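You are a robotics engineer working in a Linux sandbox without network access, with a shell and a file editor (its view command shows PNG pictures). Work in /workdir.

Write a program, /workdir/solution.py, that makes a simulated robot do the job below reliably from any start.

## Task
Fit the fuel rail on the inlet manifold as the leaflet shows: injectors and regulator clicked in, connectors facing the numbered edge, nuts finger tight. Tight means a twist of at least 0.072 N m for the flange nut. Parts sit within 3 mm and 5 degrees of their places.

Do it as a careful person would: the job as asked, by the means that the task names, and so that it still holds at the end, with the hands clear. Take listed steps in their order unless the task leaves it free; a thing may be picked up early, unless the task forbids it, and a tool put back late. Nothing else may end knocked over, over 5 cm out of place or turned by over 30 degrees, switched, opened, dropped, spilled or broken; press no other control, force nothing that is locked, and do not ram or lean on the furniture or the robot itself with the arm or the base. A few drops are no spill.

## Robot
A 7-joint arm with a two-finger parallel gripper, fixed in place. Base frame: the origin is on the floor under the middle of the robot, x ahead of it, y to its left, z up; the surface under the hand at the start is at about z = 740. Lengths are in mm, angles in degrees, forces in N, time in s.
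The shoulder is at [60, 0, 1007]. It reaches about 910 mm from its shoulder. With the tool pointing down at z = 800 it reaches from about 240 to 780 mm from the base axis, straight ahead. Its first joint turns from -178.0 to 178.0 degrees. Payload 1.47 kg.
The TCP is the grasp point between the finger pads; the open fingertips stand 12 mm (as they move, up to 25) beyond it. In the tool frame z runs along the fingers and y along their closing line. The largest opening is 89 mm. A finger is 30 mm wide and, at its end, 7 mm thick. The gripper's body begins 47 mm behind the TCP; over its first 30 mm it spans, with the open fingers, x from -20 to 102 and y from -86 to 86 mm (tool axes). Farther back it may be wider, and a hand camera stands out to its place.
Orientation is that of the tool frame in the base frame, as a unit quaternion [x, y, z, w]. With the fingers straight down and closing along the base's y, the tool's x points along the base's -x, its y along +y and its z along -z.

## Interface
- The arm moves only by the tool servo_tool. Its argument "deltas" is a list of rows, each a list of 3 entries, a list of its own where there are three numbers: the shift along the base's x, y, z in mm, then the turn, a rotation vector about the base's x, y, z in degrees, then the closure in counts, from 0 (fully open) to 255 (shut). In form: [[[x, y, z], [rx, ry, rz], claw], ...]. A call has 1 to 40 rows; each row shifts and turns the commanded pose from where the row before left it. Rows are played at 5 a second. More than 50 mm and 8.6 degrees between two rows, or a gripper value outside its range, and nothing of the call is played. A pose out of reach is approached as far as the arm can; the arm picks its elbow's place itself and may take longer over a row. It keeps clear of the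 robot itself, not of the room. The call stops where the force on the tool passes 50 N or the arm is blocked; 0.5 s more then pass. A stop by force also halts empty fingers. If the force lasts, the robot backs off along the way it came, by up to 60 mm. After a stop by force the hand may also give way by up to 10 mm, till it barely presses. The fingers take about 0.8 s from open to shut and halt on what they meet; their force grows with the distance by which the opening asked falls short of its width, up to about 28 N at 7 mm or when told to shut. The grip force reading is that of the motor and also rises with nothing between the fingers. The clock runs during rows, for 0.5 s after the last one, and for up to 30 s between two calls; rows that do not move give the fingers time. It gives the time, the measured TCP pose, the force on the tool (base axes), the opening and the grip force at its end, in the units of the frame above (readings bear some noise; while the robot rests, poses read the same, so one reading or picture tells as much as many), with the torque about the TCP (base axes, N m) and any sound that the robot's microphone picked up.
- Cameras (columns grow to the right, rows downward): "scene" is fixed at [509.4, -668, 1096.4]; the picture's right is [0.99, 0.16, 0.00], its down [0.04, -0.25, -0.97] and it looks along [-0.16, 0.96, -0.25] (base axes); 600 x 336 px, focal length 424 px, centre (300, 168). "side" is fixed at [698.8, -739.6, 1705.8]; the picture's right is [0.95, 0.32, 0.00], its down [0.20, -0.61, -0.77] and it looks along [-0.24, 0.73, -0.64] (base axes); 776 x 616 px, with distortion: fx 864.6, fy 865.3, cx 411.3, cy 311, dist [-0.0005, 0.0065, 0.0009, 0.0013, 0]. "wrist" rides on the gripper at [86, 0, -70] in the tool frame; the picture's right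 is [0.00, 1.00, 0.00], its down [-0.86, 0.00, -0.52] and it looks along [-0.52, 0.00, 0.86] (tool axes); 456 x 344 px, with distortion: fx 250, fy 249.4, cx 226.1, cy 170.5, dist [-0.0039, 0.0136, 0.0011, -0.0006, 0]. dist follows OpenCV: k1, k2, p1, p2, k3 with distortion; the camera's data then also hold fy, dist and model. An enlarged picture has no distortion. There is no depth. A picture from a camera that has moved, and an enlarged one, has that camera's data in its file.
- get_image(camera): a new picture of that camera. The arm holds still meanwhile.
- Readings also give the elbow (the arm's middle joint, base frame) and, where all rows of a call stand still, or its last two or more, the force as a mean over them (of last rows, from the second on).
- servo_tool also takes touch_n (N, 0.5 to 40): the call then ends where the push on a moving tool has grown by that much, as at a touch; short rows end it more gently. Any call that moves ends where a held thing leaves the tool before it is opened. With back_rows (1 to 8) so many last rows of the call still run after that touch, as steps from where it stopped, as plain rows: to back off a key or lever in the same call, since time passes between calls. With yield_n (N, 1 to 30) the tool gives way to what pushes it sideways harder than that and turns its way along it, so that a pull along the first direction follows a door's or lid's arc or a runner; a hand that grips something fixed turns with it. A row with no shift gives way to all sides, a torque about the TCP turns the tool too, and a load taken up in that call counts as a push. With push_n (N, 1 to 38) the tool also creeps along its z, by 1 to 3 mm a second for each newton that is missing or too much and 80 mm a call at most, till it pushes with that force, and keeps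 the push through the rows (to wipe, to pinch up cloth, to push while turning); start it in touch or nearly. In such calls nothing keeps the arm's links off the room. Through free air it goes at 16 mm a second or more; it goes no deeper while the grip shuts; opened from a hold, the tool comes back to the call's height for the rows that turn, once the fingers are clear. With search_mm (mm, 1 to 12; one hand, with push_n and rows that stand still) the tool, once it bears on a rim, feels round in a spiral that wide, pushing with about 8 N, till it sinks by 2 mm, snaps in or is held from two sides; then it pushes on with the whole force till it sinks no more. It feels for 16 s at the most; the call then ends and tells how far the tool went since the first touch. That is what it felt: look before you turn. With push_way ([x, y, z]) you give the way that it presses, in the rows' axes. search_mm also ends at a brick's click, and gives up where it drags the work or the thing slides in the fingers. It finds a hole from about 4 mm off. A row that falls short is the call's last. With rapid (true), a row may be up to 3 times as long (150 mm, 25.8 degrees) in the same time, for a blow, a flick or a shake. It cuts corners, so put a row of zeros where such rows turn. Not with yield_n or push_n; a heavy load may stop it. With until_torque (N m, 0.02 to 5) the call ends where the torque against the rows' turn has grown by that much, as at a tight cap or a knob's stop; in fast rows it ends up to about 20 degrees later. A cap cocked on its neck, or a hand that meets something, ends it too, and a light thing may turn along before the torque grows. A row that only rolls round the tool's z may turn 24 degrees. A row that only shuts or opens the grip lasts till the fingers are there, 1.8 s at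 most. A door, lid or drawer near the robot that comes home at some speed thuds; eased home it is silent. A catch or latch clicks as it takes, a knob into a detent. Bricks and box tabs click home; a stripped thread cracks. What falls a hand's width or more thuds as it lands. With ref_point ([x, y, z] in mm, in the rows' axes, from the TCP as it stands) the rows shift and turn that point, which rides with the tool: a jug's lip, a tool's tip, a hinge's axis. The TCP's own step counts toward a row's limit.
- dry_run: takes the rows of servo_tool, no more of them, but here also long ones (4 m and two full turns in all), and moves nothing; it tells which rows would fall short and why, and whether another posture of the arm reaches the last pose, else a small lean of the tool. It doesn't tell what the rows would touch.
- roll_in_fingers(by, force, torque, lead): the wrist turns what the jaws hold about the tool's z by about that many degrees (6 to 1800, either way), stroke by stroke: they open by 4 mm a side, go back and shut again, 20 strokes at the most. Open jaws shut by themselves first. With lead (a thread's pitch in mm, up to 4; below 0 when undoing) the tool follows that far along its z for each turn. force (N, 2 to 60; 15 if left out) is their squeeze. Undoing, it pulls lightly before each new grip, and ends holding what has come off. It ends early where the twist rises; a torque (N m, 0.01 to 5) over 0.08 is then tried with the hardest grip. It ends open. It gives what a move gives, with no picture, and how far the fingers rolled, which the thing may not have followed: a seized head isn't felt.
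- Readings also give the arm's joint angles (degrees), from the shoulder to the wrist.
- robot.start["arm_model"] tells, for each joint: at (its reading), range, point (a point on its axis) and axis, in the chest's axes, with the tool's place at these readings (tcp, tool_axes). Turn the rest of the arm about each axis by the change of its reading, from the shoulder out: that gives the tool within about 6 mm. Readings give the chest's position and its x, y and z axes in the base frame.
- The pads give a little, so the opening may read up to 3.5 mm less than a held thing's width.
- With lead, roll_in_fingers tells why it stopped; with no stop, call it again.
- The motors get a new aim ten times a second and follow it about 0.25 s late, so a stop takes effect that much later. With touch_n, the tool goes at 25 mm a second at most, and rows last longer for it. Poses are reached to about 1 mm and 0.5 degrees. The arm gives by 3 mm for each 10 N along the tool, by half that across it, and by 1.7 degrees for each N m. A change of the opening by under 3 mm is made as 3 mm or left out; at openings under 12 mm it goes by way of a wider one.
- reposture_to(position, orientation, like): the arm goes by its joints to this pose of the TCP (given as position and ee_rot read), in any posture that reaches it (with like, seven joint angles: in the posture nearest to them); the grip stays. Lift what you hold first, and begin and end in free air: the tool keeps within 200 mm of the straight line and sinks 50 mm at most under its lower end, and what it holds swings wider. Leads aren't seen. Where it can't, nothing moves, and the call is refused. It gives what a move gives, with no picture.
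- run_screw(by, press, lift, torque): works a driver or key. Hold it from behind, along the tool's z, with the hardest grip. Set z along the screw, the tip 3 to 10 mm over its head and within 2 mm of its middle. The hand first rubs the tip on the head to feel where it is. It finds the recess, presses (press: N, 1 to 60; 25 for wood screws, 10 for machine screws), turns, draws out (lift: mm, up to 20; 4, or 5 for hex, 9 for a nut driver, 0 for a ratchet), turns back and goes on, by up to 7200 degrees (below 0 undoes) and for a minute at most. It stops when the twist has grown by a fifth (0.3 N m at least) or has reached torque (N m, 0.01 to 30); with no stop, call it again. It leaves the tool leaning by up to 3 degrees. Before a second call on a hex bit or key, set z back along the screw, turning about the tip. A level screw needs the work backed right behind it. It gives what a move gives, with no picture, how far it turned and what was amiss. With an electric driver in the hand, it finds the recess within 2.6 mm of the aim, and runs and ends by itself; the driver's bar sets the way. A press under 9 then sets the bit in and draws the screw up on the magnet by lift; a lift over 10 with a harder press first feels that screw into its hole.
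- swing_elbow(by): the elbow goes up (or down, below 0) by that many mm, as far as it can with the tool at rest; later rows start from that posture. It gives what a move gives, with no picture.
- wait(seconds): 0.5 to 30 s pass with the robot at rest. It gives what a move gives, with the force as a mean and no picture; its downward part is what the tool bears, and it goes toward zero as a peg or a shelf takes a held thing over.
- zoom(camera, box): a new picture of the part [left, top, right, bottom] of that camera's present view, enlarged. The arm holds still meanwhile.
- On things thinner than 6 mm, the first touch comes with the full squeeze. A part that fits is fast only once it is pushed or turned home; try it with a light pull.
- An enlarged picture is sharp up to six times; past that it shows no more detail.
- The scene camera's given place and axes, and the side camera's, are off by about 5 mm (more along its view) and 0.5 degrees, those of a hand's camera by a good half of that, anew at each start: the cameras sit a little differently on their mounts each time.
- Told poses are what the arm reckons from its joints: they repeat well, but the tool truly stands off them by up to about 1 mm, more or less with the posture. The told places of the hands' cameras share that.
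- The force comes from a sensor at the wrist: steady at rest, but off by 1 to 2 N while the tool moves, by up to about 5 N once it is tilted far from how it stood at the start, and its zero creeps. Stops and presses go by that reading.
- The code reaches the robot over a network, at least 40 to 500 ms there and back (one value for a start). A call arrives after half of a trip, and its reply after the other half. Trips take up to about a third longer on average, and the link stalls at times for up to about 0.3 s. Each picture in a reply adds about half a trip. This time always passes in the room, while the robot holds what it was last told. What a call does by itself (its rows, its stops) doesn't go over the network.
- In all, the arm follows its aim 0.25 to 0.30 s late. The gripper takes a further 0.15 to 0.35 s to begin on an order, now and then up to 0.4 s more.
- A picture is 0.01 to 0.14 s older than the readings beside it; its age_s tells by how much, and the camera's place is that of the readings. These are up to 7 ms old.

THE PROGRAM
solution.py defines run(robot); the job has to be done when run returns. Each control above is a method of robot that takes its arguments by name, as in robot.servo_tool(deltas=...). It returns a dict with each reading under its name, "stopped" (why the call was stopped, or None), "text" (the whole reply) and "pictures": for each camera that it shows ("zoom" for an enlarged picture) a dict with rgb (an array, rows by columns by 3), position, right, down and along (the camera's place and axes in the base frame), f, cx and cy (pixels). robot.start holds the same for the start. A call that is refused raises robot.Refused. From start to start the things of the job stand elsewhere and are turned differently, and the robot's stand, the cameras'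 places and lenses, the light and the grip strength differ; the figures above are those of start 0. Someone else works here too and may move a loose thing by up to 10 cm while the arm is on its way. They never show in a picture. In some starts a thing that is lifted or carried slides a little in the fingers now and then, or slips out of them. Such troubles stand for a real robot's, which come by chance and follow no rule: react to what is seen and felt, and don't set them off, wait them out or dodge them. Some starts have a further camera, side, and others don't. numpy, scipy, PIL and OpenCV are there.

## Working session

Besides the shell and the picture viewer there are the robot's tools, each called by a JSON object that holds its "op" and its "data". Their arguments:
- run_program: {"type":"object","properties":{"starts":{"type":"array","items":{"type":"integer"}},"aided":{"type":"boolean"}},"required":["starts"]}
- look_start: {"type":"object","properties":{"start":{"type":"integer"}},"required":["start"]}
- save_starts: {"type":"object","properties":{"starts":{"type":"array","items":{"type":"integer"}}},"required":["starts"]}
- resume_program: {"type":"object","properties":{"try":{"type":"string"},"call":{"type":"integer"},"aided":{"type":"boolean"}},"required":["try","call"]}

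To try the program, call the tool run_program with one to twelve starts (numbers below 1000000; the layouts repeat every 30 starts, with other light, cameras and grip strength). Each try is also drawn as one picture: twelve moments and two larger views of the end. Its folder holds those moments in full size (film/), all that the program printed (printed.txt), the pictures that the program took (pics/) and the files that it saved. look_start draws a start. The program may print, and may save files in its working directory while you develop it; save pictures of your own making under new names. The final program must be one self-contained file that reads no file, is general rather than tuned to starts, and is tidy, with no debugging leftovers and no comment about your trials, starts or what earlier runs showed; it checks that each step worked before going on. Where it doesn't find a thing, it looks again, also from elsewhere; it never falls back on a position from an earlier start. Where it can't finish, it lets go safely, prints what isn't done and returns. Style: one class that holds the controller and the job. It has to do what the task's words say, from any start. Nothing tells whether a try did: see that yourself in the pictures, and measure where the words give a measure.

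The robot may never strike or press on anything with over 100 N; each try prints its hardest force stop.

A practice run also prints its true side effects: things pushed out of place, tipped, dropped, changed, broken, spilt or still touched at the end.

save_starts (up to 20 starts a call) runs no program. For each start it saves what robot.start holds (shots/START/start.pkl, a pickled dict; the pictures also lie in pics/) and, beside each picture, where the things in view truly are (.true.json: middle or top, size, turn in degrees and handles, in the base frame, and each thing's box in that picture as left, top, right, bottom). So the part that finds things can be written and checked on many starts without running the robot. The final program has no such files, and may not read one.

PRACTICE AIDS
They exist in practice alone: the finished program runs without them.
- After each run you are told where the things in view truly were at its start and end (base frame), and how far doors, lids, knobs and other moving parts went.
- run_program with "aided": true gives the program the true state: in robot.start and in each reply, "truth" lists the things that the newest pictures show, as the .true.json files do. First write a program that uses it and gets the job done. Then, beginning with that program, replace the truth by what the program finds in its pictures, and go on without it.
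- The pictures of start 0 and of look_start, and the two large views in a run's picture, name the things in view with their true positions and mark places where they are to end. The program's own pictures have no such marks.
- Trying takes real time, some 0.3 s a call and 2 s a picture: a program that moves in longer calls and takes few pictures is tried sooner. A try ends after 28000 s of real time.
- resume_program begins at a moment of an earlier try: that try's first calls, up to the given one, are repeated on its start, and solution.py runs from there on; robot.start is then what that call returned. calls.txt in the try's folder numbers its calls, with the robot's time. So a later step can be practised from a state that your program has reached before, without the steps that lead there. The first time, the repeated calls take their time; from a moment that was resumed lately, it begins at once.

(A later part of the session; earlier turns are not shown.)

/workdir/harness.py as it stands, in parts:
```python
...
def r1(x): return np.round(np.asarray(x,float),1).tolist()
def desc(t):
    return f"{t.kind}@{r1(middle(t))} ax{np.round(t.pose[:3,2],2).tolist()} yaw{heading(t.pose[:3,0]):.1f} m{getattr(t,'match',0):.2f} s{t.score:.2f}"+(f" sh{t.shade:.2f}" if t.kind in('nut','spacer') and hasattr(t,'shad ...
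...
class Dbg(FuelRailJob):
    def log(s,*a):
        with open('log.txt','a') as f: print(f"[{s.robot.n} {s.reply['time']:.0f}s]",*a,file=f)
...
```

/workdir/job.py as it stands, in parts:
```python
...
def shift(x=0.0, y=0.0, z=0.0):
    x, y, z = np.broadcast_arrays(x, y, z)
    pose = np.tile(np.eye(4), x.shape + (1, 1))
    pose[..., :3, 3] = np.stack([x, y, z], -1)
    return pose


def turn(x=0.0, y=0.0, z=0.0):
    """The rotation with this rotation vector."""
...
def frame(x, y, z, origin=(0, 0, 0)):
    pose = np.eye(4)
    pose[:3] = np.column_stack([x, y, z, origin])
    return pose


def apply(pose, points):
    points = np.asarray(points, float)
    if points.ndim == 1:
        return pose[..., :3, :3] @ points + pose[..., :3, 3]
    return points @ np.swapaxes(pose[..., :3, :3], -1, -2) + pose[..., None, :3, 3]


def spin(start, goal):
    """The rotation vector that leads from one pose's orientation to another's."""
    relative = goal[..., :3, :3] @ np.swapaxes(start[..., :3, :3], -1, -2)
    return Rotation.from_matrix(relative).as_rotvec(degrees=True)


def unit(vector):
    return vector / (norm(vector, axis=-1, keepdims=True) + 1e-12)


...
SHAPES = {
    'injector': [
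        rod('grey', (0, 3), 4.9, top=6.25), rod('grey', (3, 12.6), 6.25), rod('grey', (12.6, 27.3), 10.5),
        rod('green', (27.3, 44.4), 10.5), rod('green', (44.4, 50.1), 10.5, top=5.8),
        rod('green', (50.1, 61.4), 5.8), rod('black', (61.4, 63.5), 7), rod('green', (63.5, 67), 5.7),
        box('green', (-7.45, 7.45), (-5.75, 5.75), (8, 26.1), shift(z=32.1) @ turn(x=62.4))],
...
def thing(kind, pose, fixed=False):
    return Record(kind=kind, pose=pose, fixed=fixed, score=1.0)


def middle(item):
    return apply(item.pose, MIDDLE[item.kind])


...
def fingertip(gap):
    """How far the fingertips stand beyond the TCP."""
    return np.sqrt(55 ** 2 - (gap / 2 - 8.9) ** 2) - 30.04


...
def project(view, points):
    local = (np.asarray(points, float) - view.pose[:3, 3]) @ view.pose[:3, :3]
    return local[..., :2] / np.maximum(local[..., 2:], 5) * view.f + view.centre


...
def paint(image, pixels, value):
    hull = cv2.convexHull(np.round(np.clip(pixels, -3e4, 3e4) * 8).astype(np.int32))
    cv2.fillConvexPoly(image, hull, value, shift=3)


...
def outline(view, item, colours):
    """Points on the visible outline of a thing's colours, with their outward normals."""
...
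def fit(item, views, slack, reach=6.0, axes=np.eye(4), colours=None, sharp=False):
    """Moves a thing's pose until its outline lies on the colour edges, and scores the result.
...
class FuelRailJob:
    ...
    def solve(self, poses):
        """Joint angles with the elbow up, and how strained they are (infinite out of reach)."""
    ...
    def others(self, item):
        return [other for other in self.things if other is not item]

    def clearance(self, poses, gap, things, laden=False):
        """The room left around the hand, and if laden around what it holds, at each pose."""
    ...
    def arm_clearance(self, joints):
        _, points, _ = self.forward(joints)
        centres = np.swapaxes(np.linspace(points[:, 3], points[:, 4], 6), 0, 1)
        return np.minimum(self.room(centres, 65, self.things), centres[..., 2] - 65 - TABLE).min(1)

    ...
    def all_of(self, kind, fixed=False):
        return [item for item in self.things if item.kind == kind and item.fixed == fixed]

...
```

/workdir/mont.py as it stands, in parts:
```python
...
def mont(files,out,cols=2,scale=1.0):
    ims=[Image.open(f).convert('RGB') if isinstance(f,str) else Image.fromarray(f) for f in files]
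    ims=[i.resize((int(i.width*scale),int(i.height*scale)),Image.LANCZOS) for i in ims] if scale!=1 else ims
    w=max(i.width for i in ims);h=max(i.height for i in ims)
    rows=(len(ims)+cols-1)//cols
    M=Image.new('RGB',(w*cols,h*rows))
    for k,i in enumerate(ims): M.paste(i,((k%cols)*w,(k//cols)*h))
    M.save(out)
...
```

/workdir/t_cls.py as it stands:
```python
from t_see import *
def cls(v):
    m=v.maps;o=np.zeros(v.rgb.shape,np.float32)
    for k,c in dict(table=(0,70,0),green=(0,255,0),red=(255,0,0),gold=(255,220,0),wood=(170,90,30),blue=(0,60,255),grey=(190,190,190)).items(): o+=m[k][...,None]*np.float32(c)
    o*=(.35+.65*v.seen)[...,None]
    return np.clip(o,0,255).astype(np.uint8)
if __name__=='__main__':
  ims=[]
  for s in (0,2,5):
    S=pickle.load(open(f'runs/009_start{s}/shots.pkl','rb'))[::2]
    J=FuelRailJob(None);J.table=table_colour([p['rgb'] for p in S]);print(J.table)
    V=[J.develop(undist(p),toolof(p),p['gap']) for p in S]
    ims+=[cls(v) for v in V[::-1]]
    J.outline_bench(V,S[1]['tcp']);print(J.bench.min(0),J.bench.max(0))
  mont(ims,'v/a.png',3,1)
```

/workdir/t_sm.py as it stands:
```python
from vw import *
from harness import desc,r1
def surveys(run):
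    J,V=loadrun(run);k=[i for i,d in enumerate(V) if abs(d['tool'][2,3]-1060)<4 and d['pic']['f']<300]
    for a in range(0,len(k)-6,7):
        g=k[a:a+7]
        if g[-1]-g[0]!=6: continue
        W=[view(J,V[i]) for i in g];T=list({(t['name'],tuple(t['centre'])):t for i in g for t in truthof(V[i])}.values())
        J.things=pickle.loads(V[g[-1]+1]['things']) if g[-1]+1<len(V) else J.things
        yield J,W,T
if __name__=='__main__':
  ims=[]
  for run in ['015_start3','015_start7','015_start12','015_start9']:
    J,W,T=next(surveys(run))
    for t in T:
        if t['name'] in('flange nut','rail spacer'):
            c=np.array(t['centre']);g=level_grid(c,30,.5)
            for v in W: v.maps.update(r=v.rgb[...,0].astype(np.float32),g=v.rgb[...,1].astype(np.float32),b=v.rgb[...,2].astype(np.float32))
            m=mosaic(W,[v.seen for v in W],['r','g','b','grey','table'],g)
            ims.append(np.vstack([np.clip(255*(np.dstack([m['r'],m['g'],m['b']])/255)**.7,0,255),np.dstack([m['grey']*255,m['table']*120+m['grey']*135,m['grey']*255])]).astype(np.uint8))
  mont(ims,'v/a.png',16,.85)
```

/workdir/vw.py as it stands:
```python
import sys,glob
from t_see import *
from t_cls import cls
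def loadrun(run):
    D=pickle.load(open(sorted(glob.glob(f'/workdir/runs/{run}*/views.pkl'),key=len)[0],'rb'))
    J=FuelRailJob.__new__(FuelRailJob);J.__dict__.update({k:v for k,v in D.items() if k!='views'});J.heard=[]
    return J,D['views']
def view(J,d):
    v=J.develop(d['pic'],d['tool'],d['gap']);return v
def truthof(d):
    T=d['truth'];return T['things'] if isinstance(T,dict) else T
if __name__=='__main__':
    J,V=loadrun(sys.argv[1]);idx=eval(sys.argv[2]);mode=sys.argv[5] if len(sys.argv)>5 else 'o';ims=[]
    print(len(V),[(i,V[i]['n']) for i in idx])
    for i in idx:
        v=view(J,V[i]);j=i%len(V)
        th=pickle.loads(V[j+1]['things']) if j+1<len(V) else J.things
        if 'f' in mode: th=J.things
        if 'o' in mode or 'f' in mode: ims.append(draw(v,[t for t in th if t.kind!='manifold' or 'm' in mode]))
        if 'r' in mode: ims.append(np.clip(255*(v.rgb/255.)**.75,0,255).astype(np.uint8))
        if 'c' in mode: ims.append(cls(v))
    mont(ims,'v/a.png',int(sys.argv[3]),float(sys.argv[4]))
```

View /workdir/v/a.png

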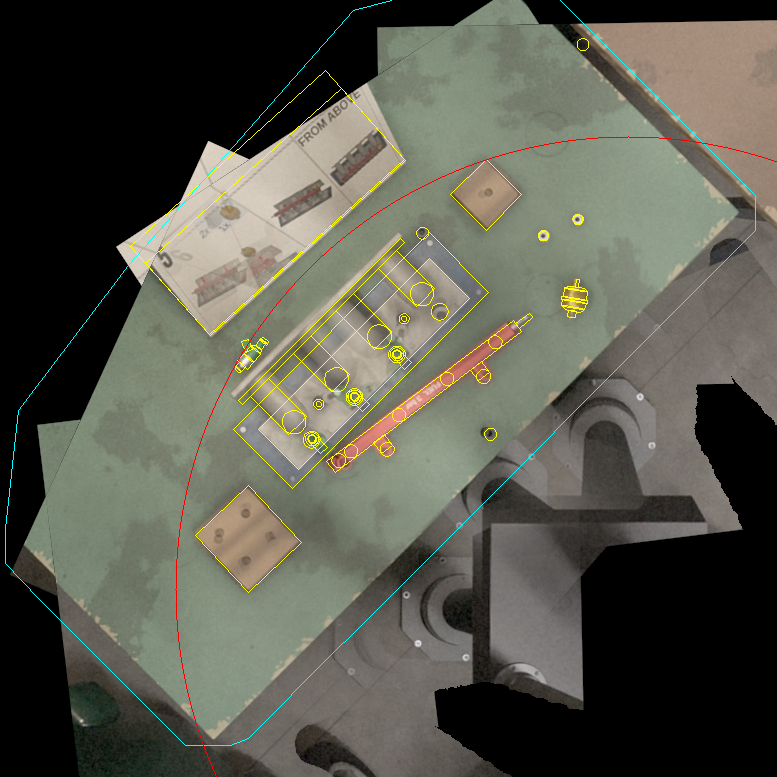

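```bash
cd /workdir; cat > t_pl.py <<'EOF'
from t_sm import *
J,W,T=list(surveys('015_start9'))[1]
p=J.all_of('injector')[0];print(desc(p),norm((middle(p)-J.shoulder)[:2]),r1(apply(inv(J.manifold.pose),middle(p))))
for point,directions,width,cost in PINCHES['injector']:
    centre=apply(p.pose,point)
    for closing in np.array(directions)@p.pose[:3,:3].T:
        if abs(closing[2])>.3: continue
        down=unit(closing*closing[2]-UP);base=frame(np.cross(closing,down),closing,down,centre)
        tools=base@turn(y=np.array([-30,-15,-7,0,7,15,30]))@shift(0,0,5-fingertip(width))
        q,st=J.solve(tools)
        print(width,r1(closing),'room',np.round(J.clearance(tools,width+7,J.others(p))),'elbow',np.round(np.where(np.isfinite(st),q[:,3],-q[:,3])),'arm',np.round(J.arm_clearance(q)).min())
print(J.arm['range'].tolist(), J.arm['point'].round(1).tolist(),J.arm['at'])
EOF
python3 t_pl.py
```

```text
injector@[435.7, 602.4, 750.4] ax[0.74, -0.67, -0.01] yaw32.8 m0.62 s0.69 710.0242807866127 [-117.2, 163.9, 10.4]
37.4 [-0.7, -0.7, 0.0] room [-17. -16. -15. -14. -15. -15. -19.] elbow [ 43.  42.  38.  30. -28. -27. -25.] arm 30.0
37.4 [0.7, 0.7, -0.0] room [-19. -15. -15. -14. -15. -16. -17.] elbow [-25. -27. -29.  29.  38.  42.  43.] arm 30.0
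21 [-0.6, -0.7, 0.3] room [-10.  -9.  -9.  -9.  -9. -10. -13.] elbow [-25. -25. -25. -25. -25. -25. -25.] arm 30.0
21 [-0.7, -0.7, 0.0] room [-14. -15. -15. -16. -16. -16. -17.] elbow [ 50.  48.  44.  38.  23. -30. -25.] arm 30.0
21 [-0.7, -0.7, -0.2] room [-34. -24. -21. -20. -23. -31. -31.] elbow [77. 80. 79. 77. 74. 69. 53.] arm 30.0
21 [0.6, 0.7, -0.3] room [-13. -10.  -9.  -9.  -9.  -9. -10.] elbow [-25. -25. -25. -25. -25. -25. -25.] arm 30.0
21 [0.7, 0.7, -0.0] room [-17. -16. -16. -16. -15. -15. -14.] elbow [-25. -30.  23.  38.  44.  48.  50.] arm 30.0
21 [0.7, 0.7, 0.2] room [-31. -31. -23. -20. -21. -24. -34.] elbow [53. 69. 74. 77. 79. 80. 77.] arm 30.0
67 [0.7, -0.7, -0.0] room [-12. -23.  -6.  -5.  -8. -18. -27.] elbow [-25. -25. -25.  48.  66.  80. -96.] arm 24.0
67 [-0.7, 0.7, 0.0] room [-27. -18.  -6.   6.  13.   8.  -4.] elbow [-96. -80. -66. -48. -25. -25. -25.] arm 24.0
12 [-0.6, -0.7, 0.3] room [-5. -4. -4. -4. -5. -6. -9.] elbow [-25. -25. -25. -25. -25. -25. -25.] arm 30.0
12 [-0.7, -0.7, 0.0] room [-16. -16. -16. -16. -16. -15. -16.] elbow [ 50.  50.  48.  45.  38. -23. -25.] arm 30.0
12 [-0.7, -0.7, -0.2] room [-35. -24. -21. -20. -21. -24. -33.] elbow [77. 81. 81. 80. 77. 73. 60.] arm 30.0
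12 [0.6, 0.7, -0.3] room [-9. -6. -5. -4. -4. -4. -5.] elbow [-25. -25. -25. -25. -25. -25. -25.] arm 30.0
12 [0.7, 0.7, -0.0] room [-16. -15. -16. -16. -16. -16. -16.] elbow [-25. -23.  38.  44.  48.  50.  50.] arm 30.0
12 [0.7, 0.7, 0.2] room [-33. -24. -21. -20. -21. -24. -35.] elbow [60. 73. 77. 80. 81. 81. 77.] arm 30.0
[[-175.0, 175.0], [-116.0, 118.0], [-175.0, 175.0], [-3.0, 181.0], [-175.0, 175.0], [-95.0, 178.0], [-175.0, 175.0]] [[60.0, 0.0, 0.0], [60.0, 0.0, 0.0], [56.6, -16.9, 292.5], [66.1, 34.7, 295.6], [128.8, 375.4, 353.0], [128.8, 375.4, 353.0], [142.5, 450.1, 255.9]] [ 7.8540e+01 -3.3600e+00  1.0300e+00  9.6710e+01  7.0000e-02  8.6710e+01
 -1.0048e+02]
```

```bash
cd /workdir; cat > t_ih2.py <<'EOF'
from vw import *
from harness import r1
ims=[];R=[]
for run in ['015_start7','015_start3','015_start9','015_start12']:
    J,V=loadrun(run);o=[]
    for i,d in enumerate(V):
        h=pickle.loads(d['held'])
        if not h or d['tool'][2,3]<0: continue
        v=view(J,d);P=d['tool']@h.grip
        u=project(v,apply(d['tool'],(0,0,22)))
        if norm(u-[228,172])>12 or P[2,2]<.9 or h.kind!='injector': continue
        t=thing(h.kind,P.copy());v.open=v.seen
        # narrower finger mask
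        v.open=np.ones_like(v.seen);tip=fingertip(d['gap'])
        for sgn in(-1,1): paint(v.open,project(v,apply(d['tool'],list(product((-15,15),(sgn*(d['gap']/2-1),sgn*(d['gap']/2+30)),(tip,tip-50))))),0)
        fit(t,[v],(6,.5,6,.5,10,3),reach=3,axes=d['tool'],colours=['green'],sharp=True)
        m=apply(inv(d['tool']),t.pose[:3,3])-apply(inv(d['tool']),P[:3,3]);a=d['tool'][:3,:3].T@spin(P,t.pose)
        o.append(f"{'T' if d['gap']>30 else 'V'}{i} {m[0]:.1f},{m[2]:.1f} {a[1]:.0f}/{a[2]:.0f} s{t.score:.2f}")
        if len(ims)<12 and (i%5==0 or (run[-1]=='7' and i==114)):
            im=np.clip(255*(v.rgb/255.)**.55,0,255).astype(np.uint8)
            for c,p,n in outline(v,t,['green']):
                for q in project(v,p): cv2.circle(im,np.int32(q).tolist(),1,(255,255,0),-1)
            ims.append(im[:,90:366])
    print(run,'; '.join(o))
mont(ims,'v/a.png',6,.9)
EOF
python3 t_ih2.py
```

```text
015_start7 T32 0.3,8.6 6/-3 s0.67; V35 -0.6,1.2 1/-5 s0.95; V37 -0.4,-1.0 -1/0 s0.89; V57 -1.1,1.0 0/-3 s0.95; V72 -1.6,6.4 8/3 s0.73
015_start3 T35 2.6,-1.7 1/0 s0.88; V38 0.3,0.0 1/1 s0.92; V40 0.6,-2.8 -2/1 s0.93; T50 0.7,-0.1 3/1 s0.83; V55 0.4,0.2 -0/1 s0.96; T68 2.2,-3.0 2/1 s0.94; V71 -0.1,0.2 1/1 s0.93; V73 -0.3,-0.4 -0/1 s0.93; T83 2.6,-1.3 2/1 s0.92; V86 0.1,-0.9 0/1 s0.93; V88 0.6,-2.3 -1/1 s0.92
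015_start9 T19 1.4,-0.7 0/-0 s0.89; V22 0.2,-0.5 -0/1 s0.88; V24 -0.7,-0.8 -1/-0 s0.87; T37 2.2,-2.0 1/0 s0.93; V40 -0.8,8.2 10/-0 s0.89; V42 -0.6,-0.7 -1/1 s0.89; T52 0.3,-1.2 0/0 s0.91; V55 -0.6,6.2 7/2 s0.86; V57 -1.2,0.0 -0/2 s0.91
015_start12 T19 -0.4,-0.9 -0/0 s0.91; V24 -0.7,-1.9 -1/-2 s0.92; V42 -0.3,-1.6 -2/0 s0.96; T52 -0.4,-0.5 -0/0 s0.93; V57 -1.8,0.3 1/-1 s0.98; V70 -0.0,1.6 1/0 s0.94
```

View /workdir/v/a.png

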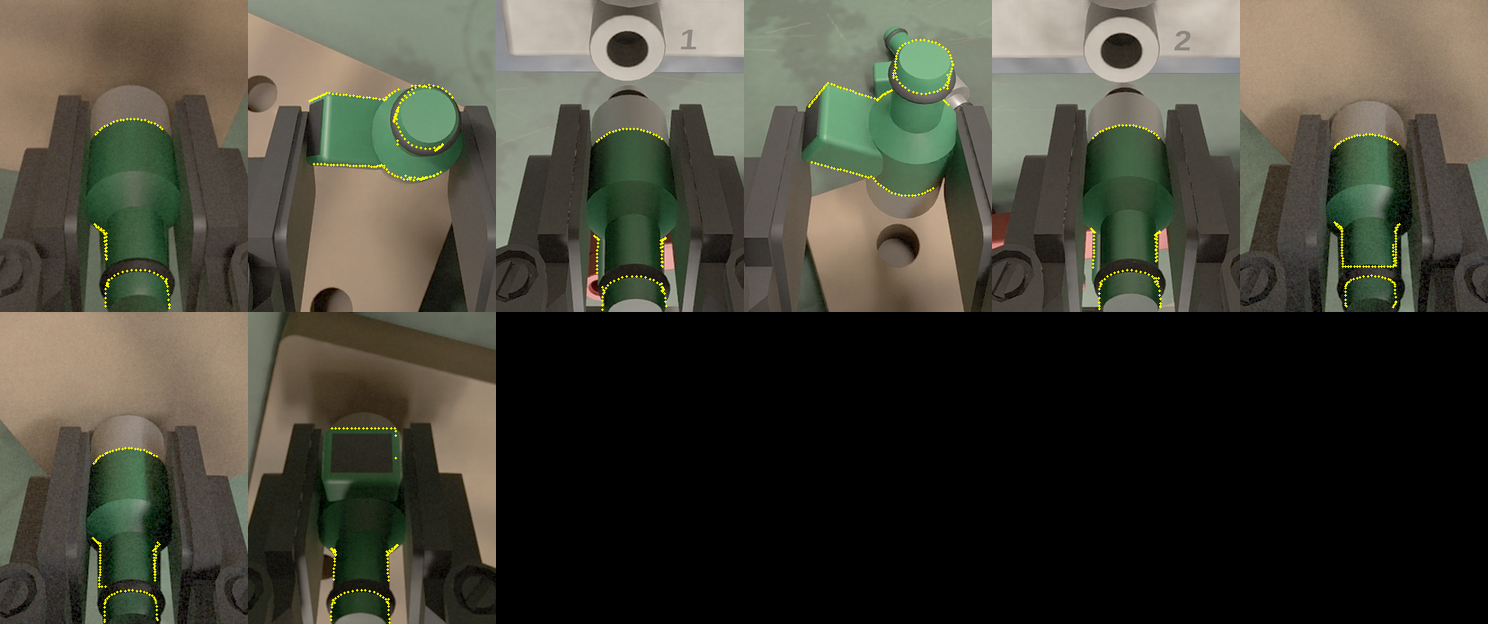

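```bash
cd /workdir; cat > t_ih3.py <<'EOF'
from vw import *
from harness import r1
def creases(v):
    layers=[np.log(v.maps['light']+6),2*v.maps['grey tint']]
    g=np.sqrt(sum(np.gradient(cv2.GaussianBlur(l,(0,0),2.0),axis=0)**2 for l in layers))
    g=g/(g+0.02)
    return np.float32(g-cv2.GaussianBlur(g,(0,0),8))
def held_pairs(run):
    J,V=loadrun(run);ref=None
    for i,d in enumerate(V):
        h=pickle.loads(d['held'])
        if not h: ref=None;continue
        if ref is None: ref=d;continue
        if abs(d['pic']['f']-ref['pic']['f'])<1 and abs(d['pic']['cy']-ref['pic']['cy'])<1: yield J,i,h,ref,d
def compare(J,h,ref,d):
    a,b=view(J,ref),view(J,d);m=np.zeros_like(a.seen);P=ref['tool']@h.grip
    for s in SHAPES[h.kind]: paint(m,project(a,apply(P,s.corners)),1)
    m=cv2.dilate(m,np.ones((7,1),np.uint8));tip=fingertip(d['gap'])
    for sgn in(-1,1): paint(m,project(a,apply(ref['tool'],list(product((-15,15),(sgn*(d['gap']/2-1.5),sgn*(d['gap']/2+30)),(tip,tip-50))))),0)
    A,B=creases(a)[m>0],creases(b);S=np.arange(-60,61)
    C=np.array([np.corrcoef(A,np.roll(B,k,0)[m>0])[0,1] for k in S])
    return a,b,m,S,C
if __name__=='__main__':
  ims=[]
  for run in sys.argv[1:]:
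    o=[]
    for J,i,h,ref,d in held_pairs(run):
        a,b,m,S,C=compare(J,h,ref,d)
        o.append(f"{h.kind[:3]}{round(d['gap'])}#{i} {S[C.argmax()]}:{C.max():.2f}/{C[abs(S-S[C.argmax()])>14].max():.2f}")
        if (h.kind!='injector' or C.max()<.45) and len(ims)<12: ims+=[np.clip(255*(v.rgb/255.)**.55*(.6+.4*m[...,None]),0,255).astype(np.uint8)[:,110:346] for v in (a,b)]
    print(run,'; '.join(o))
  if ims: mont(ims,'v/a.png',12,.58)
EOF
python3 t_ih3.py 015_start7 015_start3 015_start9 015_start12 013_start7 013_start12
```

```text
015_start7 inj37#32 0:0.56/0.09; inj21#37 0:0.58/0.15; inj37#54 0:0.43/0.06; inj21#59 0:0.59/0.10; inj37#69 1:0.55/0.08; inj21#74 0:0.44/0.17; inj37#109 0:0.64/0.17; inj21#114 0:0.47/0.21; spa19#124 0:0.58/0.20
015_start3 inj37#35 0:0.57/0.16; inj21#40 0:0.73/0.21; inj37#50 -5:0.41/0.16; inj21#55 0:0.72/0.15; inj37#68 -10:0.40/0.16; inj21#73 0:0.69/0.22; inj37#83 -3:0.49/0.12; inj21#88 0:0.70/0.19; spa19#105 0:0.62/0.24; spa18#119 0:0.68/0.18; rai23#123 0:0.62/0.15
015_start9 inj37#19 -1:0.44/0.11; inj21#24 0:0.49/0.17; inj37#37 0:0.44/0.11; inj21#42 0:0.50/0.16; inj37#52 1:0.45/0.15; inj21#57 0:0.51/0.23
015_start12 inj37#19 0:0.63/0.14; inj21#24 0:0.71/0.20; inj37#37 0:0.63/0.06; inj21#42 0:0.66/0.21; inj37#52 0:0.59/0.20; inj21#57 0:0.71/0.25; inj37#67 0:0.64/0.16; inj21#72 0:0.67/0.14; spa18#88 -37:0.11/0.11
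013_start7 inj37#18 0:0.36/0.09; inj21#23 -1:0.46/0.16; inj38#28 0:0.55/0.10; inj37#48 0:0.51/0.09; inj37#60 0:0.51/0.10; inj21#65 0:0.47/0.16
013_start12 inj37#19 1:0.58/0.18; inj21#24 0:0.58/0.21; inj21#56 0:0.62/0.12
```

```bash
cd /workdir && ls && wc -l job.py harness.py && sed -n 1,420p job.py
```

```text
__pycache__
ba.py
c1.py
c2.py
cam.py
dev.py
dev_full.py
g1.py
g2.py
g3.py
g4.py
harness.py
job.py
job_v1.py
kin.py
lay.py
m1.py
mont.py
pics
runs
sh.py
shots
solution.py
start0
t_cls.py
t_dim.py
t_fit.py
t_fit2.py
t_fit2x.py
t_fit3.py
t_ih.py
t_ih2.py
t_ih3.py
t_pl.py
t_see.py
t_sh.py
t_sm.py
t_sm2.py
t_st.py
t_sv.py
t_tiny.py
t_top.py
t_tr.py
v
vw.py
 1275 job.py
   68 harness.py
 1343 total
"""Fits the fuel rail on the inlet manifold: injectors, spacers, rail, nuts, regulator.

Lengths are in mm and angles in degrees. A pose is a 4 x 4 matrix in the base frame.
Everything is found and measured with the wrist camera.
"""
from itertools import product
from types import SimpleNamespace as Record

import cv2
import numpy as np
from numpy.linalg import inv, norm
from scipy.optimize import least_squares
from scipy.spatial.transform import Rotation


# ---------------------------------------------------------------- geometry

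def shift(x=0.0, y=0.0, z=0.0):
    x, y, z = np.broadcast_arrays(x, y, z)
    pose = np.tile(np.eye(4), x.shape + (1, 1))
    pose[..., :3, 3] = np.stack([x, y, z], -1)
    return pose


def turn(x=0.0, y=0.0, z=0.0):
    """The rotation with this rotation vector."""
    vector = np.stack(np.broadcast_arrays(x, y, z), -1)
    pose = np.tile(np.eye(4), vector.shape[:-1] + (1, 1))
    matrices = Rotation.from_rotvec(vector.reshape(-1, 3), degrees=True).as_matrix()
    pose[..., :3, :3] = matrices.reshape(vector.shape + (3,))
    return pose


def frame(x, y, z, origin=(0, 0, 0)):
    pose = np.eye(4)
    pose[:3] = np.column_stack([x, y, z, origin])
    return pose


def apply(pose, points):
    points = np.asarray(points, float)
    if points.ndim == 1:
        return pose[..., :3, :3] @ points + pose[..., :3, 3]
    return points @ np.swapaxes(pose[..., :3, :3], -1, -2) + pose[..., None, :3, 3]


def spin(start, goal):
    """The rotation vector that leads from one pose's orientation to another's."""
    relative = goal[..., :3, :3] @ np.swapaxes(start[..., :3, :3], -1, -2)
    return Rotation.from_matrix(relative).as_rotvec(degrees=True)


def unit(vector):
    return vector / (norm(vector, axis=-1, keepdims=True) + 1e-12)


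def heading(vector):
    return np.degrees(np.arctan2(vector[..., 1], vector[..., 0]))


def wrap(angle):
    return (angle + 180) % 360 - 180


def ramp(value, low, high):
    return np.clip((value - low) / (high - low), 0, 1)


def downward(yaw, lean=0.0):
    """The tool pointing down with its camera toward yaw, its tip leaning the same way."""
    return turn(z=yaw) @ turn(y=-np.asarray(lean, float)) @ turn(x=180)


# ---------------------------------------------------------------- shapes

def box(colour, x, y, z, pose=np.eye(4)):
    limits = np.array([x, y, z], float)
    return Record(colour=colour, round=False, half=np.ptp(limits, axis=1) / 2,
                  pose=pose @ shift(*limits.mean(1)), corners=apply(pose, list(product(x, y, z))))


def rod(colour, z, radius, pose=np.eye(4), top=None, sides=32):
    """A cylinder along z, or a cone if its top has another radius."""
    radii = (radius, radius if top is None else top)
    angles = np.linspace(0, 2 * np.pi, sides, endpoint=False)
    corners = [(r * np.cos(a), r * np.sin(a), h) for r, h in zip(radii, z) for a in angles]
    return Record(colour=colour, round=True, half=np.array([max(radii), (z[1] - z[0]) / 2]),
                  pose=pose @ shift(z=np.mean(z)), corners=apply(pose, corners))


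def distance(solid, pose, points):
    """How far the points lie outside a solid of a thing that has this pose."""
    local = apply(inv(pose @ solid.pose), points)
    if solid.round:
        local = np.stack([np.hypot(local[:, 0], local[:, 1]), local[:, 2]], -1)
    excess = abs(local) - solid.half
    return norm(np.maximum(excess, 0), axis=1) + np.minimum(excess.max(1), 0)


TABLE = 740.0
UP = np.array([0.0, 0.0, 1.0])

# The manifold's frame lies on the table under the middle of the row of bosses: x runs from
# boss 1 to boss 4 and -y points at the numbered edge. A fitted part has the same axes.
BOSSES = [np.array([x, 0, 45]) for x in (-144.75, -48.25, 48.25, 144.75)]
STUDS = [np.array([x, 32.2, 133.5]) for x in (-96.5, 96.5)]
POST_TOP = 94.0
TABS = [np.array([x, 32.2, 32]) for x in (-96.5, 96.5)]
SOCKET = np.array([169.3, 0, 44])

SHAPES = {
    'injector': [
        rod('grey', (0, 3), 4.9, top=6.25), rod('grey', (3, 12.6), 6.25), rod('grey', (12.6, 27.3), 10.5),
        rod('green', (27.3, 44.4), 10.5), rod('green', (44.4, 50.1), 10.5, top=5.8),
        rod('green', (50.1, 61.4), 5.8), rod('black', (61.4, 63.5), 7), rod('green', (63.5, 67), 5.7),
        box('green', (-7.45, 7.45), (-5.75, 5.75), (8, 26.1), shift(z=32.1) @ turn(x=62.4))],
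    'regulator': [
        rod('spigot', (0, 10.5), 6.1), rod('gold', (10.5, 16), 12, top=19), rod('gold', (16, 26), 19),
        rod('gold', (26, 30.5), 21), rod('gold', (30.5, 44.5), 18.7),
        rod('gold', (44.5, 48.5), 18.7, top=12), rod('gold', (48.5, 61.5), 2.5)],
    'spacer': [rod('grey', (0, 20), 9.5)],
    'nut': [rod('grey', (0, 2), 8.2), rod('grey', (2, 10), 6.9)],
    'rail': [
        box('red', (-189, 185), (-11, 11), (12, 32)),
        rod('red', (32, 44), 11, shift(SOCKET[0])),
        rod('inlet', (189, 216), 5, shift(z=22) @ turn(y=-90)),
        *[rod('red', (0, 12), 10.5, shift(x)) for x, _, _ in BOSSES],
        *[box('red', (x - 11, x + 11), (11, y), (26, 32)) for x, y, _ in TABS],
        *[rod('red', (26, 32), 11, shift(x, y)) for x, y, _ in TABS]],
    'injector block': [box('wood', (-62, 62), (-58, 58), (0, 22))],
    'regulator block': [box('wood', (-40, 40), (-40, 40), (0, 22))],
    'leaflet': [
        box('paper', (-210, 210), (0, 3), (0, 306), turn(x=-30)),
        box('foot', (-210, 210), (3, 193), (0, 2))],
    'manifold': [
        box('blue', (-222, 222), (-33, 101), (0, 6)), box('cast', (-193, 193), (-19, 72), (6, 20)),
        box('cast', (-183, 183), (118, 127), (30, 101)),
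        *[rod('cast', (20, z), 13.3, shift(x)) for x, _, z in BOSSES],
        *[rod('cast', (20, 72), 19, shift(x, 40)) for x, _, _ in BOSSES],
        *[rod('cast', (32, 118), 20, shift(x, 0, 65) @ turn(x=-90)) for x, _, _ in BOSSES],
        *[rod('cast', (20, POST_TOP), 8, shift(x, y)) for x, y, _ in STUDS],
        *[rod('cast', (POST_TOP, z), 4, shift(x, y)) for x, y, z in STUDS]]}
CORNERS = {kind: np.vstack([s.corners for s in solids]) for kind, solids in SHAPES.items()}
MIDDLE = {kind: (points.min(0) + points.max(0)) / 2 for kind, points in CORNERS.items()}
MIDDLE['injector'][1] = MIDDLE['rail'][1] = 0
RADIUS = {kind: norm(points - MIDDLE[kind], axis=1).max() for kind, points in CORNERS.items()}

# How each kind is searched for: how many there are, its colours, the height at which these
# lie, the turns to try and the ways in which it can rest.
UPRIGHT = [np.eye(4)]
LOOKS = {
    'manifold': Record(count=1, tries=3, colours=['blue'], height=6, yaws=range(0, 360, 3), rests=UPRIGHT),
    'injector block': Record(count=1, tries=4, colours=['wood'], height=22, yaws=range(0, 180, 6), rests=UPRIGHT),
    'regulator block': Record(count=1, tries=4, colours=['wood'], height=22, yaws=range(0, 90, 6), rests=UPRIGHT),
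    'rail': Record(count=1, tries=3, colours=['red'], height=28, yaws=range(0, 360, 3), rests=UPRIGHT),
    'regulator': Record(count=1, tries=3, colours=['gold'], height=21, yaws=range(0, 360, 12),
                        rests=[turn(y=tilt) for tilt in (90, 51, 133)]),
    'injector': Record(count=4, tries=8, colours=['green', 'grey'], height=11, yaws=range(0, 360, 10),
                       rests=[turn(y=90) @ turn(z=-roll) for roll in (0, 55, 90, 125, 180)] + [turn(x=62)]),
    'spacer': Record(count=2, tries=14, colours=['grey'], height=10, yaws=[0], rests=UPRIGHT),
    'nut': Record(count=2, tries=14, colours=['grey'], height=4, yaws=[0], rests=UPRIGHT)}
TINY = ('spacer', 'nut')

# Where the fingers can pinch each kind: a point and the closing directions in its own frame,
# its width there, and what it costs to choose that pinch.
AROUND = turn(z=np.arange(0, 360, 15))[:, :3, 0]
X, Y, Z = np.eye(3)
PINCHES = {
    'injector': [((0, -8.2, 39), [Y, -Y], 37.4, 0), ((0, 0, 31), [X, -X], 21, 0),
                 ((0, 0, 20), AROUND, 21, 6), ((0, 0, 33.5), [Z, -Z], 67, 8), ((0, 0, 54), AROUND, 12, 14)],
    'regulator': [((0, 0, 28.3), AROUND, 42, 0), ((0, 0, 30.75), [Z, -Z], 61.5, 14)],
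    'spacer': [((0, 0, 13), AROUND, 19, 0)],
    'nut': [((0, 0, 7), AROUND, 13.8, 0)],
    'rail': [((x, 0, 22), [Y, -Y], 22, abs(x) / 6) for x in (0, -20, 20, -45, 45)]}
HOLES = {'injector block': ([(4 + x, y, 22) for x in (-30, 30) for y in (-29, 29)], 7.5),
         'regulator block': ([(0, 0, 22)], 6.7)}


def thing(kind, pose, fixed=False):
    return Record(kind=kind, pose=pose, fixed=fixed, score=1.0)


def middle(item):
    return apply(item.pose, MIDDLE[item.kind])


def resting(kind, attitude):
    """The pose of a thing that rests on z = 0 in this attitude, its middle over the origin."""
    pose = attitude @ shift(*-MIDDLE[kind])
    return shift(z=-apply(pose, CORNERS[kind])[:, 2].min()) @ pose


# ---------------------------------------------------------------- the hand

FULL_GAP = 88.8
STILL = [(np.zeros(3), np.zeros(3))]
CAMERA = frame([0, 1, 0], [-0.8562, 0, -0.5166], [-0.5166, 0, 0.8562], [86, 0, -70])


def fingertip(gap):
    """How far the fingertips stand beyond the TCP."""
    return np.sqrt(55 ** 2 - (gap / 2 - 8.9) ** 2) - 30.04


def hand_balls(gap):
    """Balls (x, y, z, radius) in the tool's frame that cover the hand."""
    tip, inner = fingertip(gap), gap / 2
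    finger = [(x, inner + 3.5, tip - 3.5 - back, 4) for x in np.linspace(-11.5, 11.5, 5)
              for back in np.linspace(0, 33, 7)]
    finger += [(x, inner + 9, tip - 12.5 - back, 5) for x in (-3.5, 3.5) for back in range(0, 29, 7)]
    finger += [(x, inner + 11.5, tip - 46, 8) for x in (-8, 0, 8)]
    knuckle = (inner + 20, tip - 58)
    elbow = (np.interp(gap, (19, 47, 89), (52, 64, 78)), -np.interp(gap, (19, 47, 89), (50, 58, 74)))
    finger += [(0, y, z, 12) for y, z in np.linspace(knuckle, elbow, 4)]
    finger += [(0, y, z, 15) for y, z in np.linspace(elbow, (45, -100), 4)[1:]]
    body = [(x, y, -59, 14) for x in (-12, 12) for y in np.linspace(-38, 38, 5)]
    body += [(0, y, -92, 33) for y in (-22, 22)] + [(0, y, -135, 46) for y in (-10, 10)]
    body += [(0, 0, -180, 50), (0, 0, -225, 52), (-43, 0, -95, 24), (-43, 0, -115, 24)]
    body += [(91, 0, -83, 24), (70, 0, -95, 15), (50, 0, -106, 15)]
    return np.vstack([finger, np.array(finger) * [1, -1, 1, 1], body])


def part_balls(kind):
    """Balls (x, y, z, radius) in a part's frame that cover it."""
    balls = []
    for solid in SHAPES[kind]:
        half = solid.half[[0, 0, 1]] if solid.round else solid.half
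        longest = half.argmax()
        radius = np.sort(half)[1]
        for along in np.linspace(-1, 1, int(half[longest] / radius) * 2 - 1) * (half[longest] - radius):
            balls.append([*apply(solid.pose, np.eye(3)[longest] * along), radius + 2])
    return np.array(balls)


# ---------------------------------------------------------------- pictures

def project(view, points):
    local = (np.asarray(points, float) - view.pose[:3, 3]) @ view.pose[:3, :3]
    return local[..., :2] / np.maximum(local[..., 2:], 5) * view.f + view.centre


def sample(image, view, points):
    """The image's values where a list or a grid of points appears in the view."""
    pixels = project(view, points).astype(np.float32)
    values = cv2.remap(image, np.atleast_2d(pixels[..., 0]), np.atleast_2d(pixels[..., 1]), cv2.INTER_LINEAR)
    return values.reshape(pixels.shape[:-1])


def paint(image, pixels, value):
    hull = cv2.convexHull(np.round(np.clip(pixels, -3e4, 3e4) * 8).astype(np.int32))
    cv2.fillConvexPoly(image, hull, value, shift=3)


def table_colour(pictures):
    pixels = np.vstack([cv2.blur(rgb.astype(np.float32), (5, 5)).reshape(-1, 3) for rgb in pictures])
    red, green, blue = pixels.T
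    dull_green = (green > 1.1 * red) & (green < 1.5 * red) & (green > 1.1 * blue) & (green > 35)
    return np.median(pixels[dull_green], axis=0) if dull_green.any() else np.median(pixels, axis=0)


def classify(rgb, table):
    """For each colour, a map from 0 to 1. The table's colour sets the white balance."""
    balanced = cv2.GaussianBlur(rgb.astype(np.float32), (0, 0), 0.7) * np.float32([64, 80, 70] / table)
    logs = np.log(balanced + 3)
    a, b = logs[..., 0] - logs[..., 1], logs[..., 2] - logs[..., 1]
    grey = ramp(np.hypot(a, b), 0.19, 0.09)
    return {'green': np.maximum(ramp(a, -0.35, -0.65), ramp(a, -0.25, -0.35) * ramp(balanced[..., 1] - balanced[..., 0], 28, 44)),
            'red': ramp(a, 0.3, 0.55),
            'gold': ramp(b, -0.4, -0.62) * ramp(a, -0.2, -0.05),
            'wood': ramp(a - b, 0.1, 0.26) * ramp(a, -0.02, 0.08) * ramp(a, 0.45, 0.35) * ramp(b, -0.5, -0.4),
            'blue': ramp(b - a, 0.08, 0.24) * ramp(b, 0, 0.06),
            'table': ramp(np.hypot(a + 0.2, b + 0.12), 0.16, 0.1) * ramp(balanced[..., 1], 25, 35),
            'grey': grey, 'paper': ramp(a, -0.14, -0.06) * ramp(balanced.mean(2), 62, 82),
            'light': balanced.mean(2),
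            'green tint': -a, 'grey tint': a, 'red tint': a, 'gold tint': a - 2 * b}


def mosaic(views, masks, colours, grid):
    """Colour maps over a level grid of points, from the views that look down most steeply."""
    total = np.full(grid.shape[:2], 1e-9, np.float32)
    maps = {colour: np.zeros_like(total) for colour in colours}
    for view, mask in zip(views, masks):
        weight = sample(mask, view, grid) * unit(view.pose[:3, 3] - grid)[..., 2].astype(np.float32) ** 20
        total += weight
        for colour in colours:
            maps[colour] += weight * sample(view.maps[colour], view, grid)
    return {colour: maps[colour] / total for colour in colours}


def level_grid(centre, half, step):
    offsets = np.arange(-round(half / step), round(half / step) + 1) * step
    x, y = np.meshgrid(offsets, offsets)
    return centre + np.stack([x, y, 0 * x], -1)


def stencil(kind, pose, step):
    """For each colour of a thing seen from above: weights, positive on it and negative around it."""
    rim = max(2, round(np.clip(RADIUS[kind] / 8, 4, 12) / step))
    half = int(RADIUS[kind] / step) + rim
    labels = np.zeros((2 * half + 1,) * 2, np.uint8)
    colours = LOOKS[kind].colours
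    for solid in sorted(SHAPES[kind], key=lambda s: (pose @ s.pose)[2, 3]):
        label = colours.index(solid.colour) + 1 if solid.colour in colours else 0
        paint(labels, apply(pose, solid.corners)[:, :2] / step + half, label)
    weights = {}
    for label, colour in enumerate(colours, 1):
        inside = np.float32(labels == label)
        around = cv2.dilate(inside, cv2.getStructuringElement(cv2.MORPH_ELLIPSE, (2 * rim + 1,) * 2)) - inside
        weights[colour] = (inside / inside.sum() - around / around.sum()) / (1 if label == 1 else 4)
    return weights


def outline(view, item, colours):
    """Points on the visible outline of a thing's colours, with their outward normals."""
    eye = view.pose[:3, 3]
    labels = np.zeros_like(view.seen)
    edges = {colour: [] for colour in colours}
    for solid in sorted(SHAPES[item.kind], key=lambda s: -norm((item.pose @ s.pose)[:3, 3] - eye)):
        corners = apply(item.pose, solid.corners)
        pixels = project(view, corners)
        paint(labels, pixels, colours.index(solid.colour) + 1 if solid.colour in colours else 0)
        if solid.colour in colours:
            starts = corners[cv2.convexHull(np.float32(pixels), returnPoints=False)[:, 0]]
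            sides = np.roll(starts, -1, 0) - starts
            normals = unit(np.cross(sides, starts - eye))
            normals *= np.sign(((starts - corners.mean(0)) * normals).sum(1))[:, None]
            marks = np.concatenate([[0], np.cumsum(norm(sides, axis=1))])
            along = np.arange(0, marks[-1], np.clip(RADIUS[item.kind] / 40, 0.7, 3))
            index = np.searchsorted(marks, along, 'right') - 1
            points = starts[index] + unit(sides[index]) * (along - marks[index])[:, None]
            edges[solid.colour].append(np.hstack([points, normals[index]]))
    for label, colour in enumerate(colours, 1):
        points, normals = np.hsplit(np.vstack(edges[colour]), 2)
        margin = normals * max(0.8, 1.5 * norm(middle(item) - eye) / view.f)
        own = np.float32(labels == label)
        keep = (sample(own, view, points - margin) > 0.5) & (sample(own, view, points + margin) < 0.5)
        keep &= np.minimum(sample(view.open, view, points + margin), sample(view.open, view, points - margin)) > 0.9
        if keep.any():
            yield colour, points[keep], normals[keep]


def colour_edges(profiles):
    """Where along each profile a colour map ends, and how clearly."""
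    sums = np.cumsum(profiles - 0.5, axis=1) - 0.002 * abs(np.arange(41) - 20)
    peak = sums.max(1)
    return sums.argmax(1) + 0.5, ramp(peak, 0, 4) * ramp(peak - sums[:, -1], 0, 4)


def tint_edges(profiles):
    """Where along each profile a tint falls most steeply, and how clearly."""
    fall = -np.gradient(cv2.GaussianBlur(profiles, (9, 3), 1.5), axis=1) * np.hanning(61)[10:-10]
    crest = np.maximum(fall - 0.6 * fall.max(1, keepdims=True), 0) + 1e-9
    return crest @ np.arange(41) / crest.sum(1), ramp(fall.max(1), 0.004, 0.02)


def fit(item, views, slack, reach=6.0, axes=np.eye(4), colours=None, sharp=False):
    """Moves a thing's pose until its outline lies on the colour edges, and scores the result.

    slack: how far it may be off along and about the three axes. sharp: for close views.
    """
    colours = colours or LOOKS[item.kind].colours
    basis = np.kron(np.eye(2), axes[:3, :3])
    stiffness = np.diag(1 / np.square(slack))
    moved = np.zeros(6)
    item.score = 0.0
    for span in np.geomspace(reach, max(1.5, reach / 5), 9):
        centre = middle(item)
        rows, errors, weights, scores = [], [], [], []
        for view in views:
            pixel = norm(centre - view.pose[:3, 3]) / view.f
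            steps = np.linspace(-1, 1, 41) * max(span, 2.5 * pixel)
            for colour, points, normals in outline(view, item, colours):
                profiles = sample(view.maps[colour + ' tint' * sharp], view, points[:, None] + normals[:, None] * steps[:, None])
                edges, quality = tint_edges(profiles) if sharp else colour_edges(profiles)
                share = 1.0 if colour == colours[0] else 0.3
                rows.append(np.hstack([normals, np.radians(np.cross(points - centre, normals))]) @ basis)
                errors.append(np.interp(edges, np.arange(41), steps))
                inliers = quality / (1 + (errors[-1] / (0.4 * steps[-1])) ** 2)
                weights.append(share * inliers / (0.5 + pixel) ** 2)
                if share == 1:
                    scores.append(inliers if sharp else profiles[:, :18].mean(1) - profiles[:, 23:].mean(1))
        if not scores:
            break
        rows, errors, weights = np.vstack(rows), np.concatenate(errors), np.concatenate(weights)
        step = np.linalg.solve(rows.T * weights @ rows + stiffness, rows.T @ (weights * errors) - stiffness @ moved)
        moved += step
        step = basis @ step
        item.pose = shift(*(centre + step[:3])) @ turn(*step[3:]) @ shift(*-centre) @ item.pose
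        item.score = float(np.concatenate(scores).mean())
    return item


def settle(item, views):
    """Fits a lying part closely, and lets it rest on the table where it nearly does."""
    fit(item, views, (5, 5, 3, 10, 10, 20), 2.5, sharp=True)
    axis, centre = item.pose[:3, 2], middle(item)
    if abs(axis[2]) < 0.08:
        level = turn(*np.degrees(axis[2]) * np.cross(UP, axis))
        item.pose = shift(*centre) @ level @ shift(*-centre) @ item.pose
        fit(item, views, (5, 5, 3, 10, 0.01, 20), 2.0, turn(z=heading(axis)), sharp=True)
    hover = apply(item.pose, CORNERS[item.kind])[:, 2].min() - TABLE
    if abs(hover) < 4:
        item.pose = shift(z=-hover) @ item.pose


def evidence(item, views):
    """How many more pixels of a thing's main colour than of others lie where its pose puts that colour."""
    total = 0.0
    colour = LOOKS[item.kind].colours[0]
    for view in views:
        mask = np.zeros_like(view.open)
        for solid in sorted(SHAPES[item.kind], key=lambda s: -norm((item.pose @ s.pose - view.pose)[:3, 3])):
            paint(mask, project(view, apply(item.pose, solid.corners)), float(solid.colour == colour))
        total += (mask * view.open * (view.maps[colour] - 0.35)).sum()
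    return total


def shade(item, views):
    """How bright the top of a nut or a spacer is, against the table around it."""
    spokes = turn(z=np.arange(0, 360, 15))[:, :3, 0]
```

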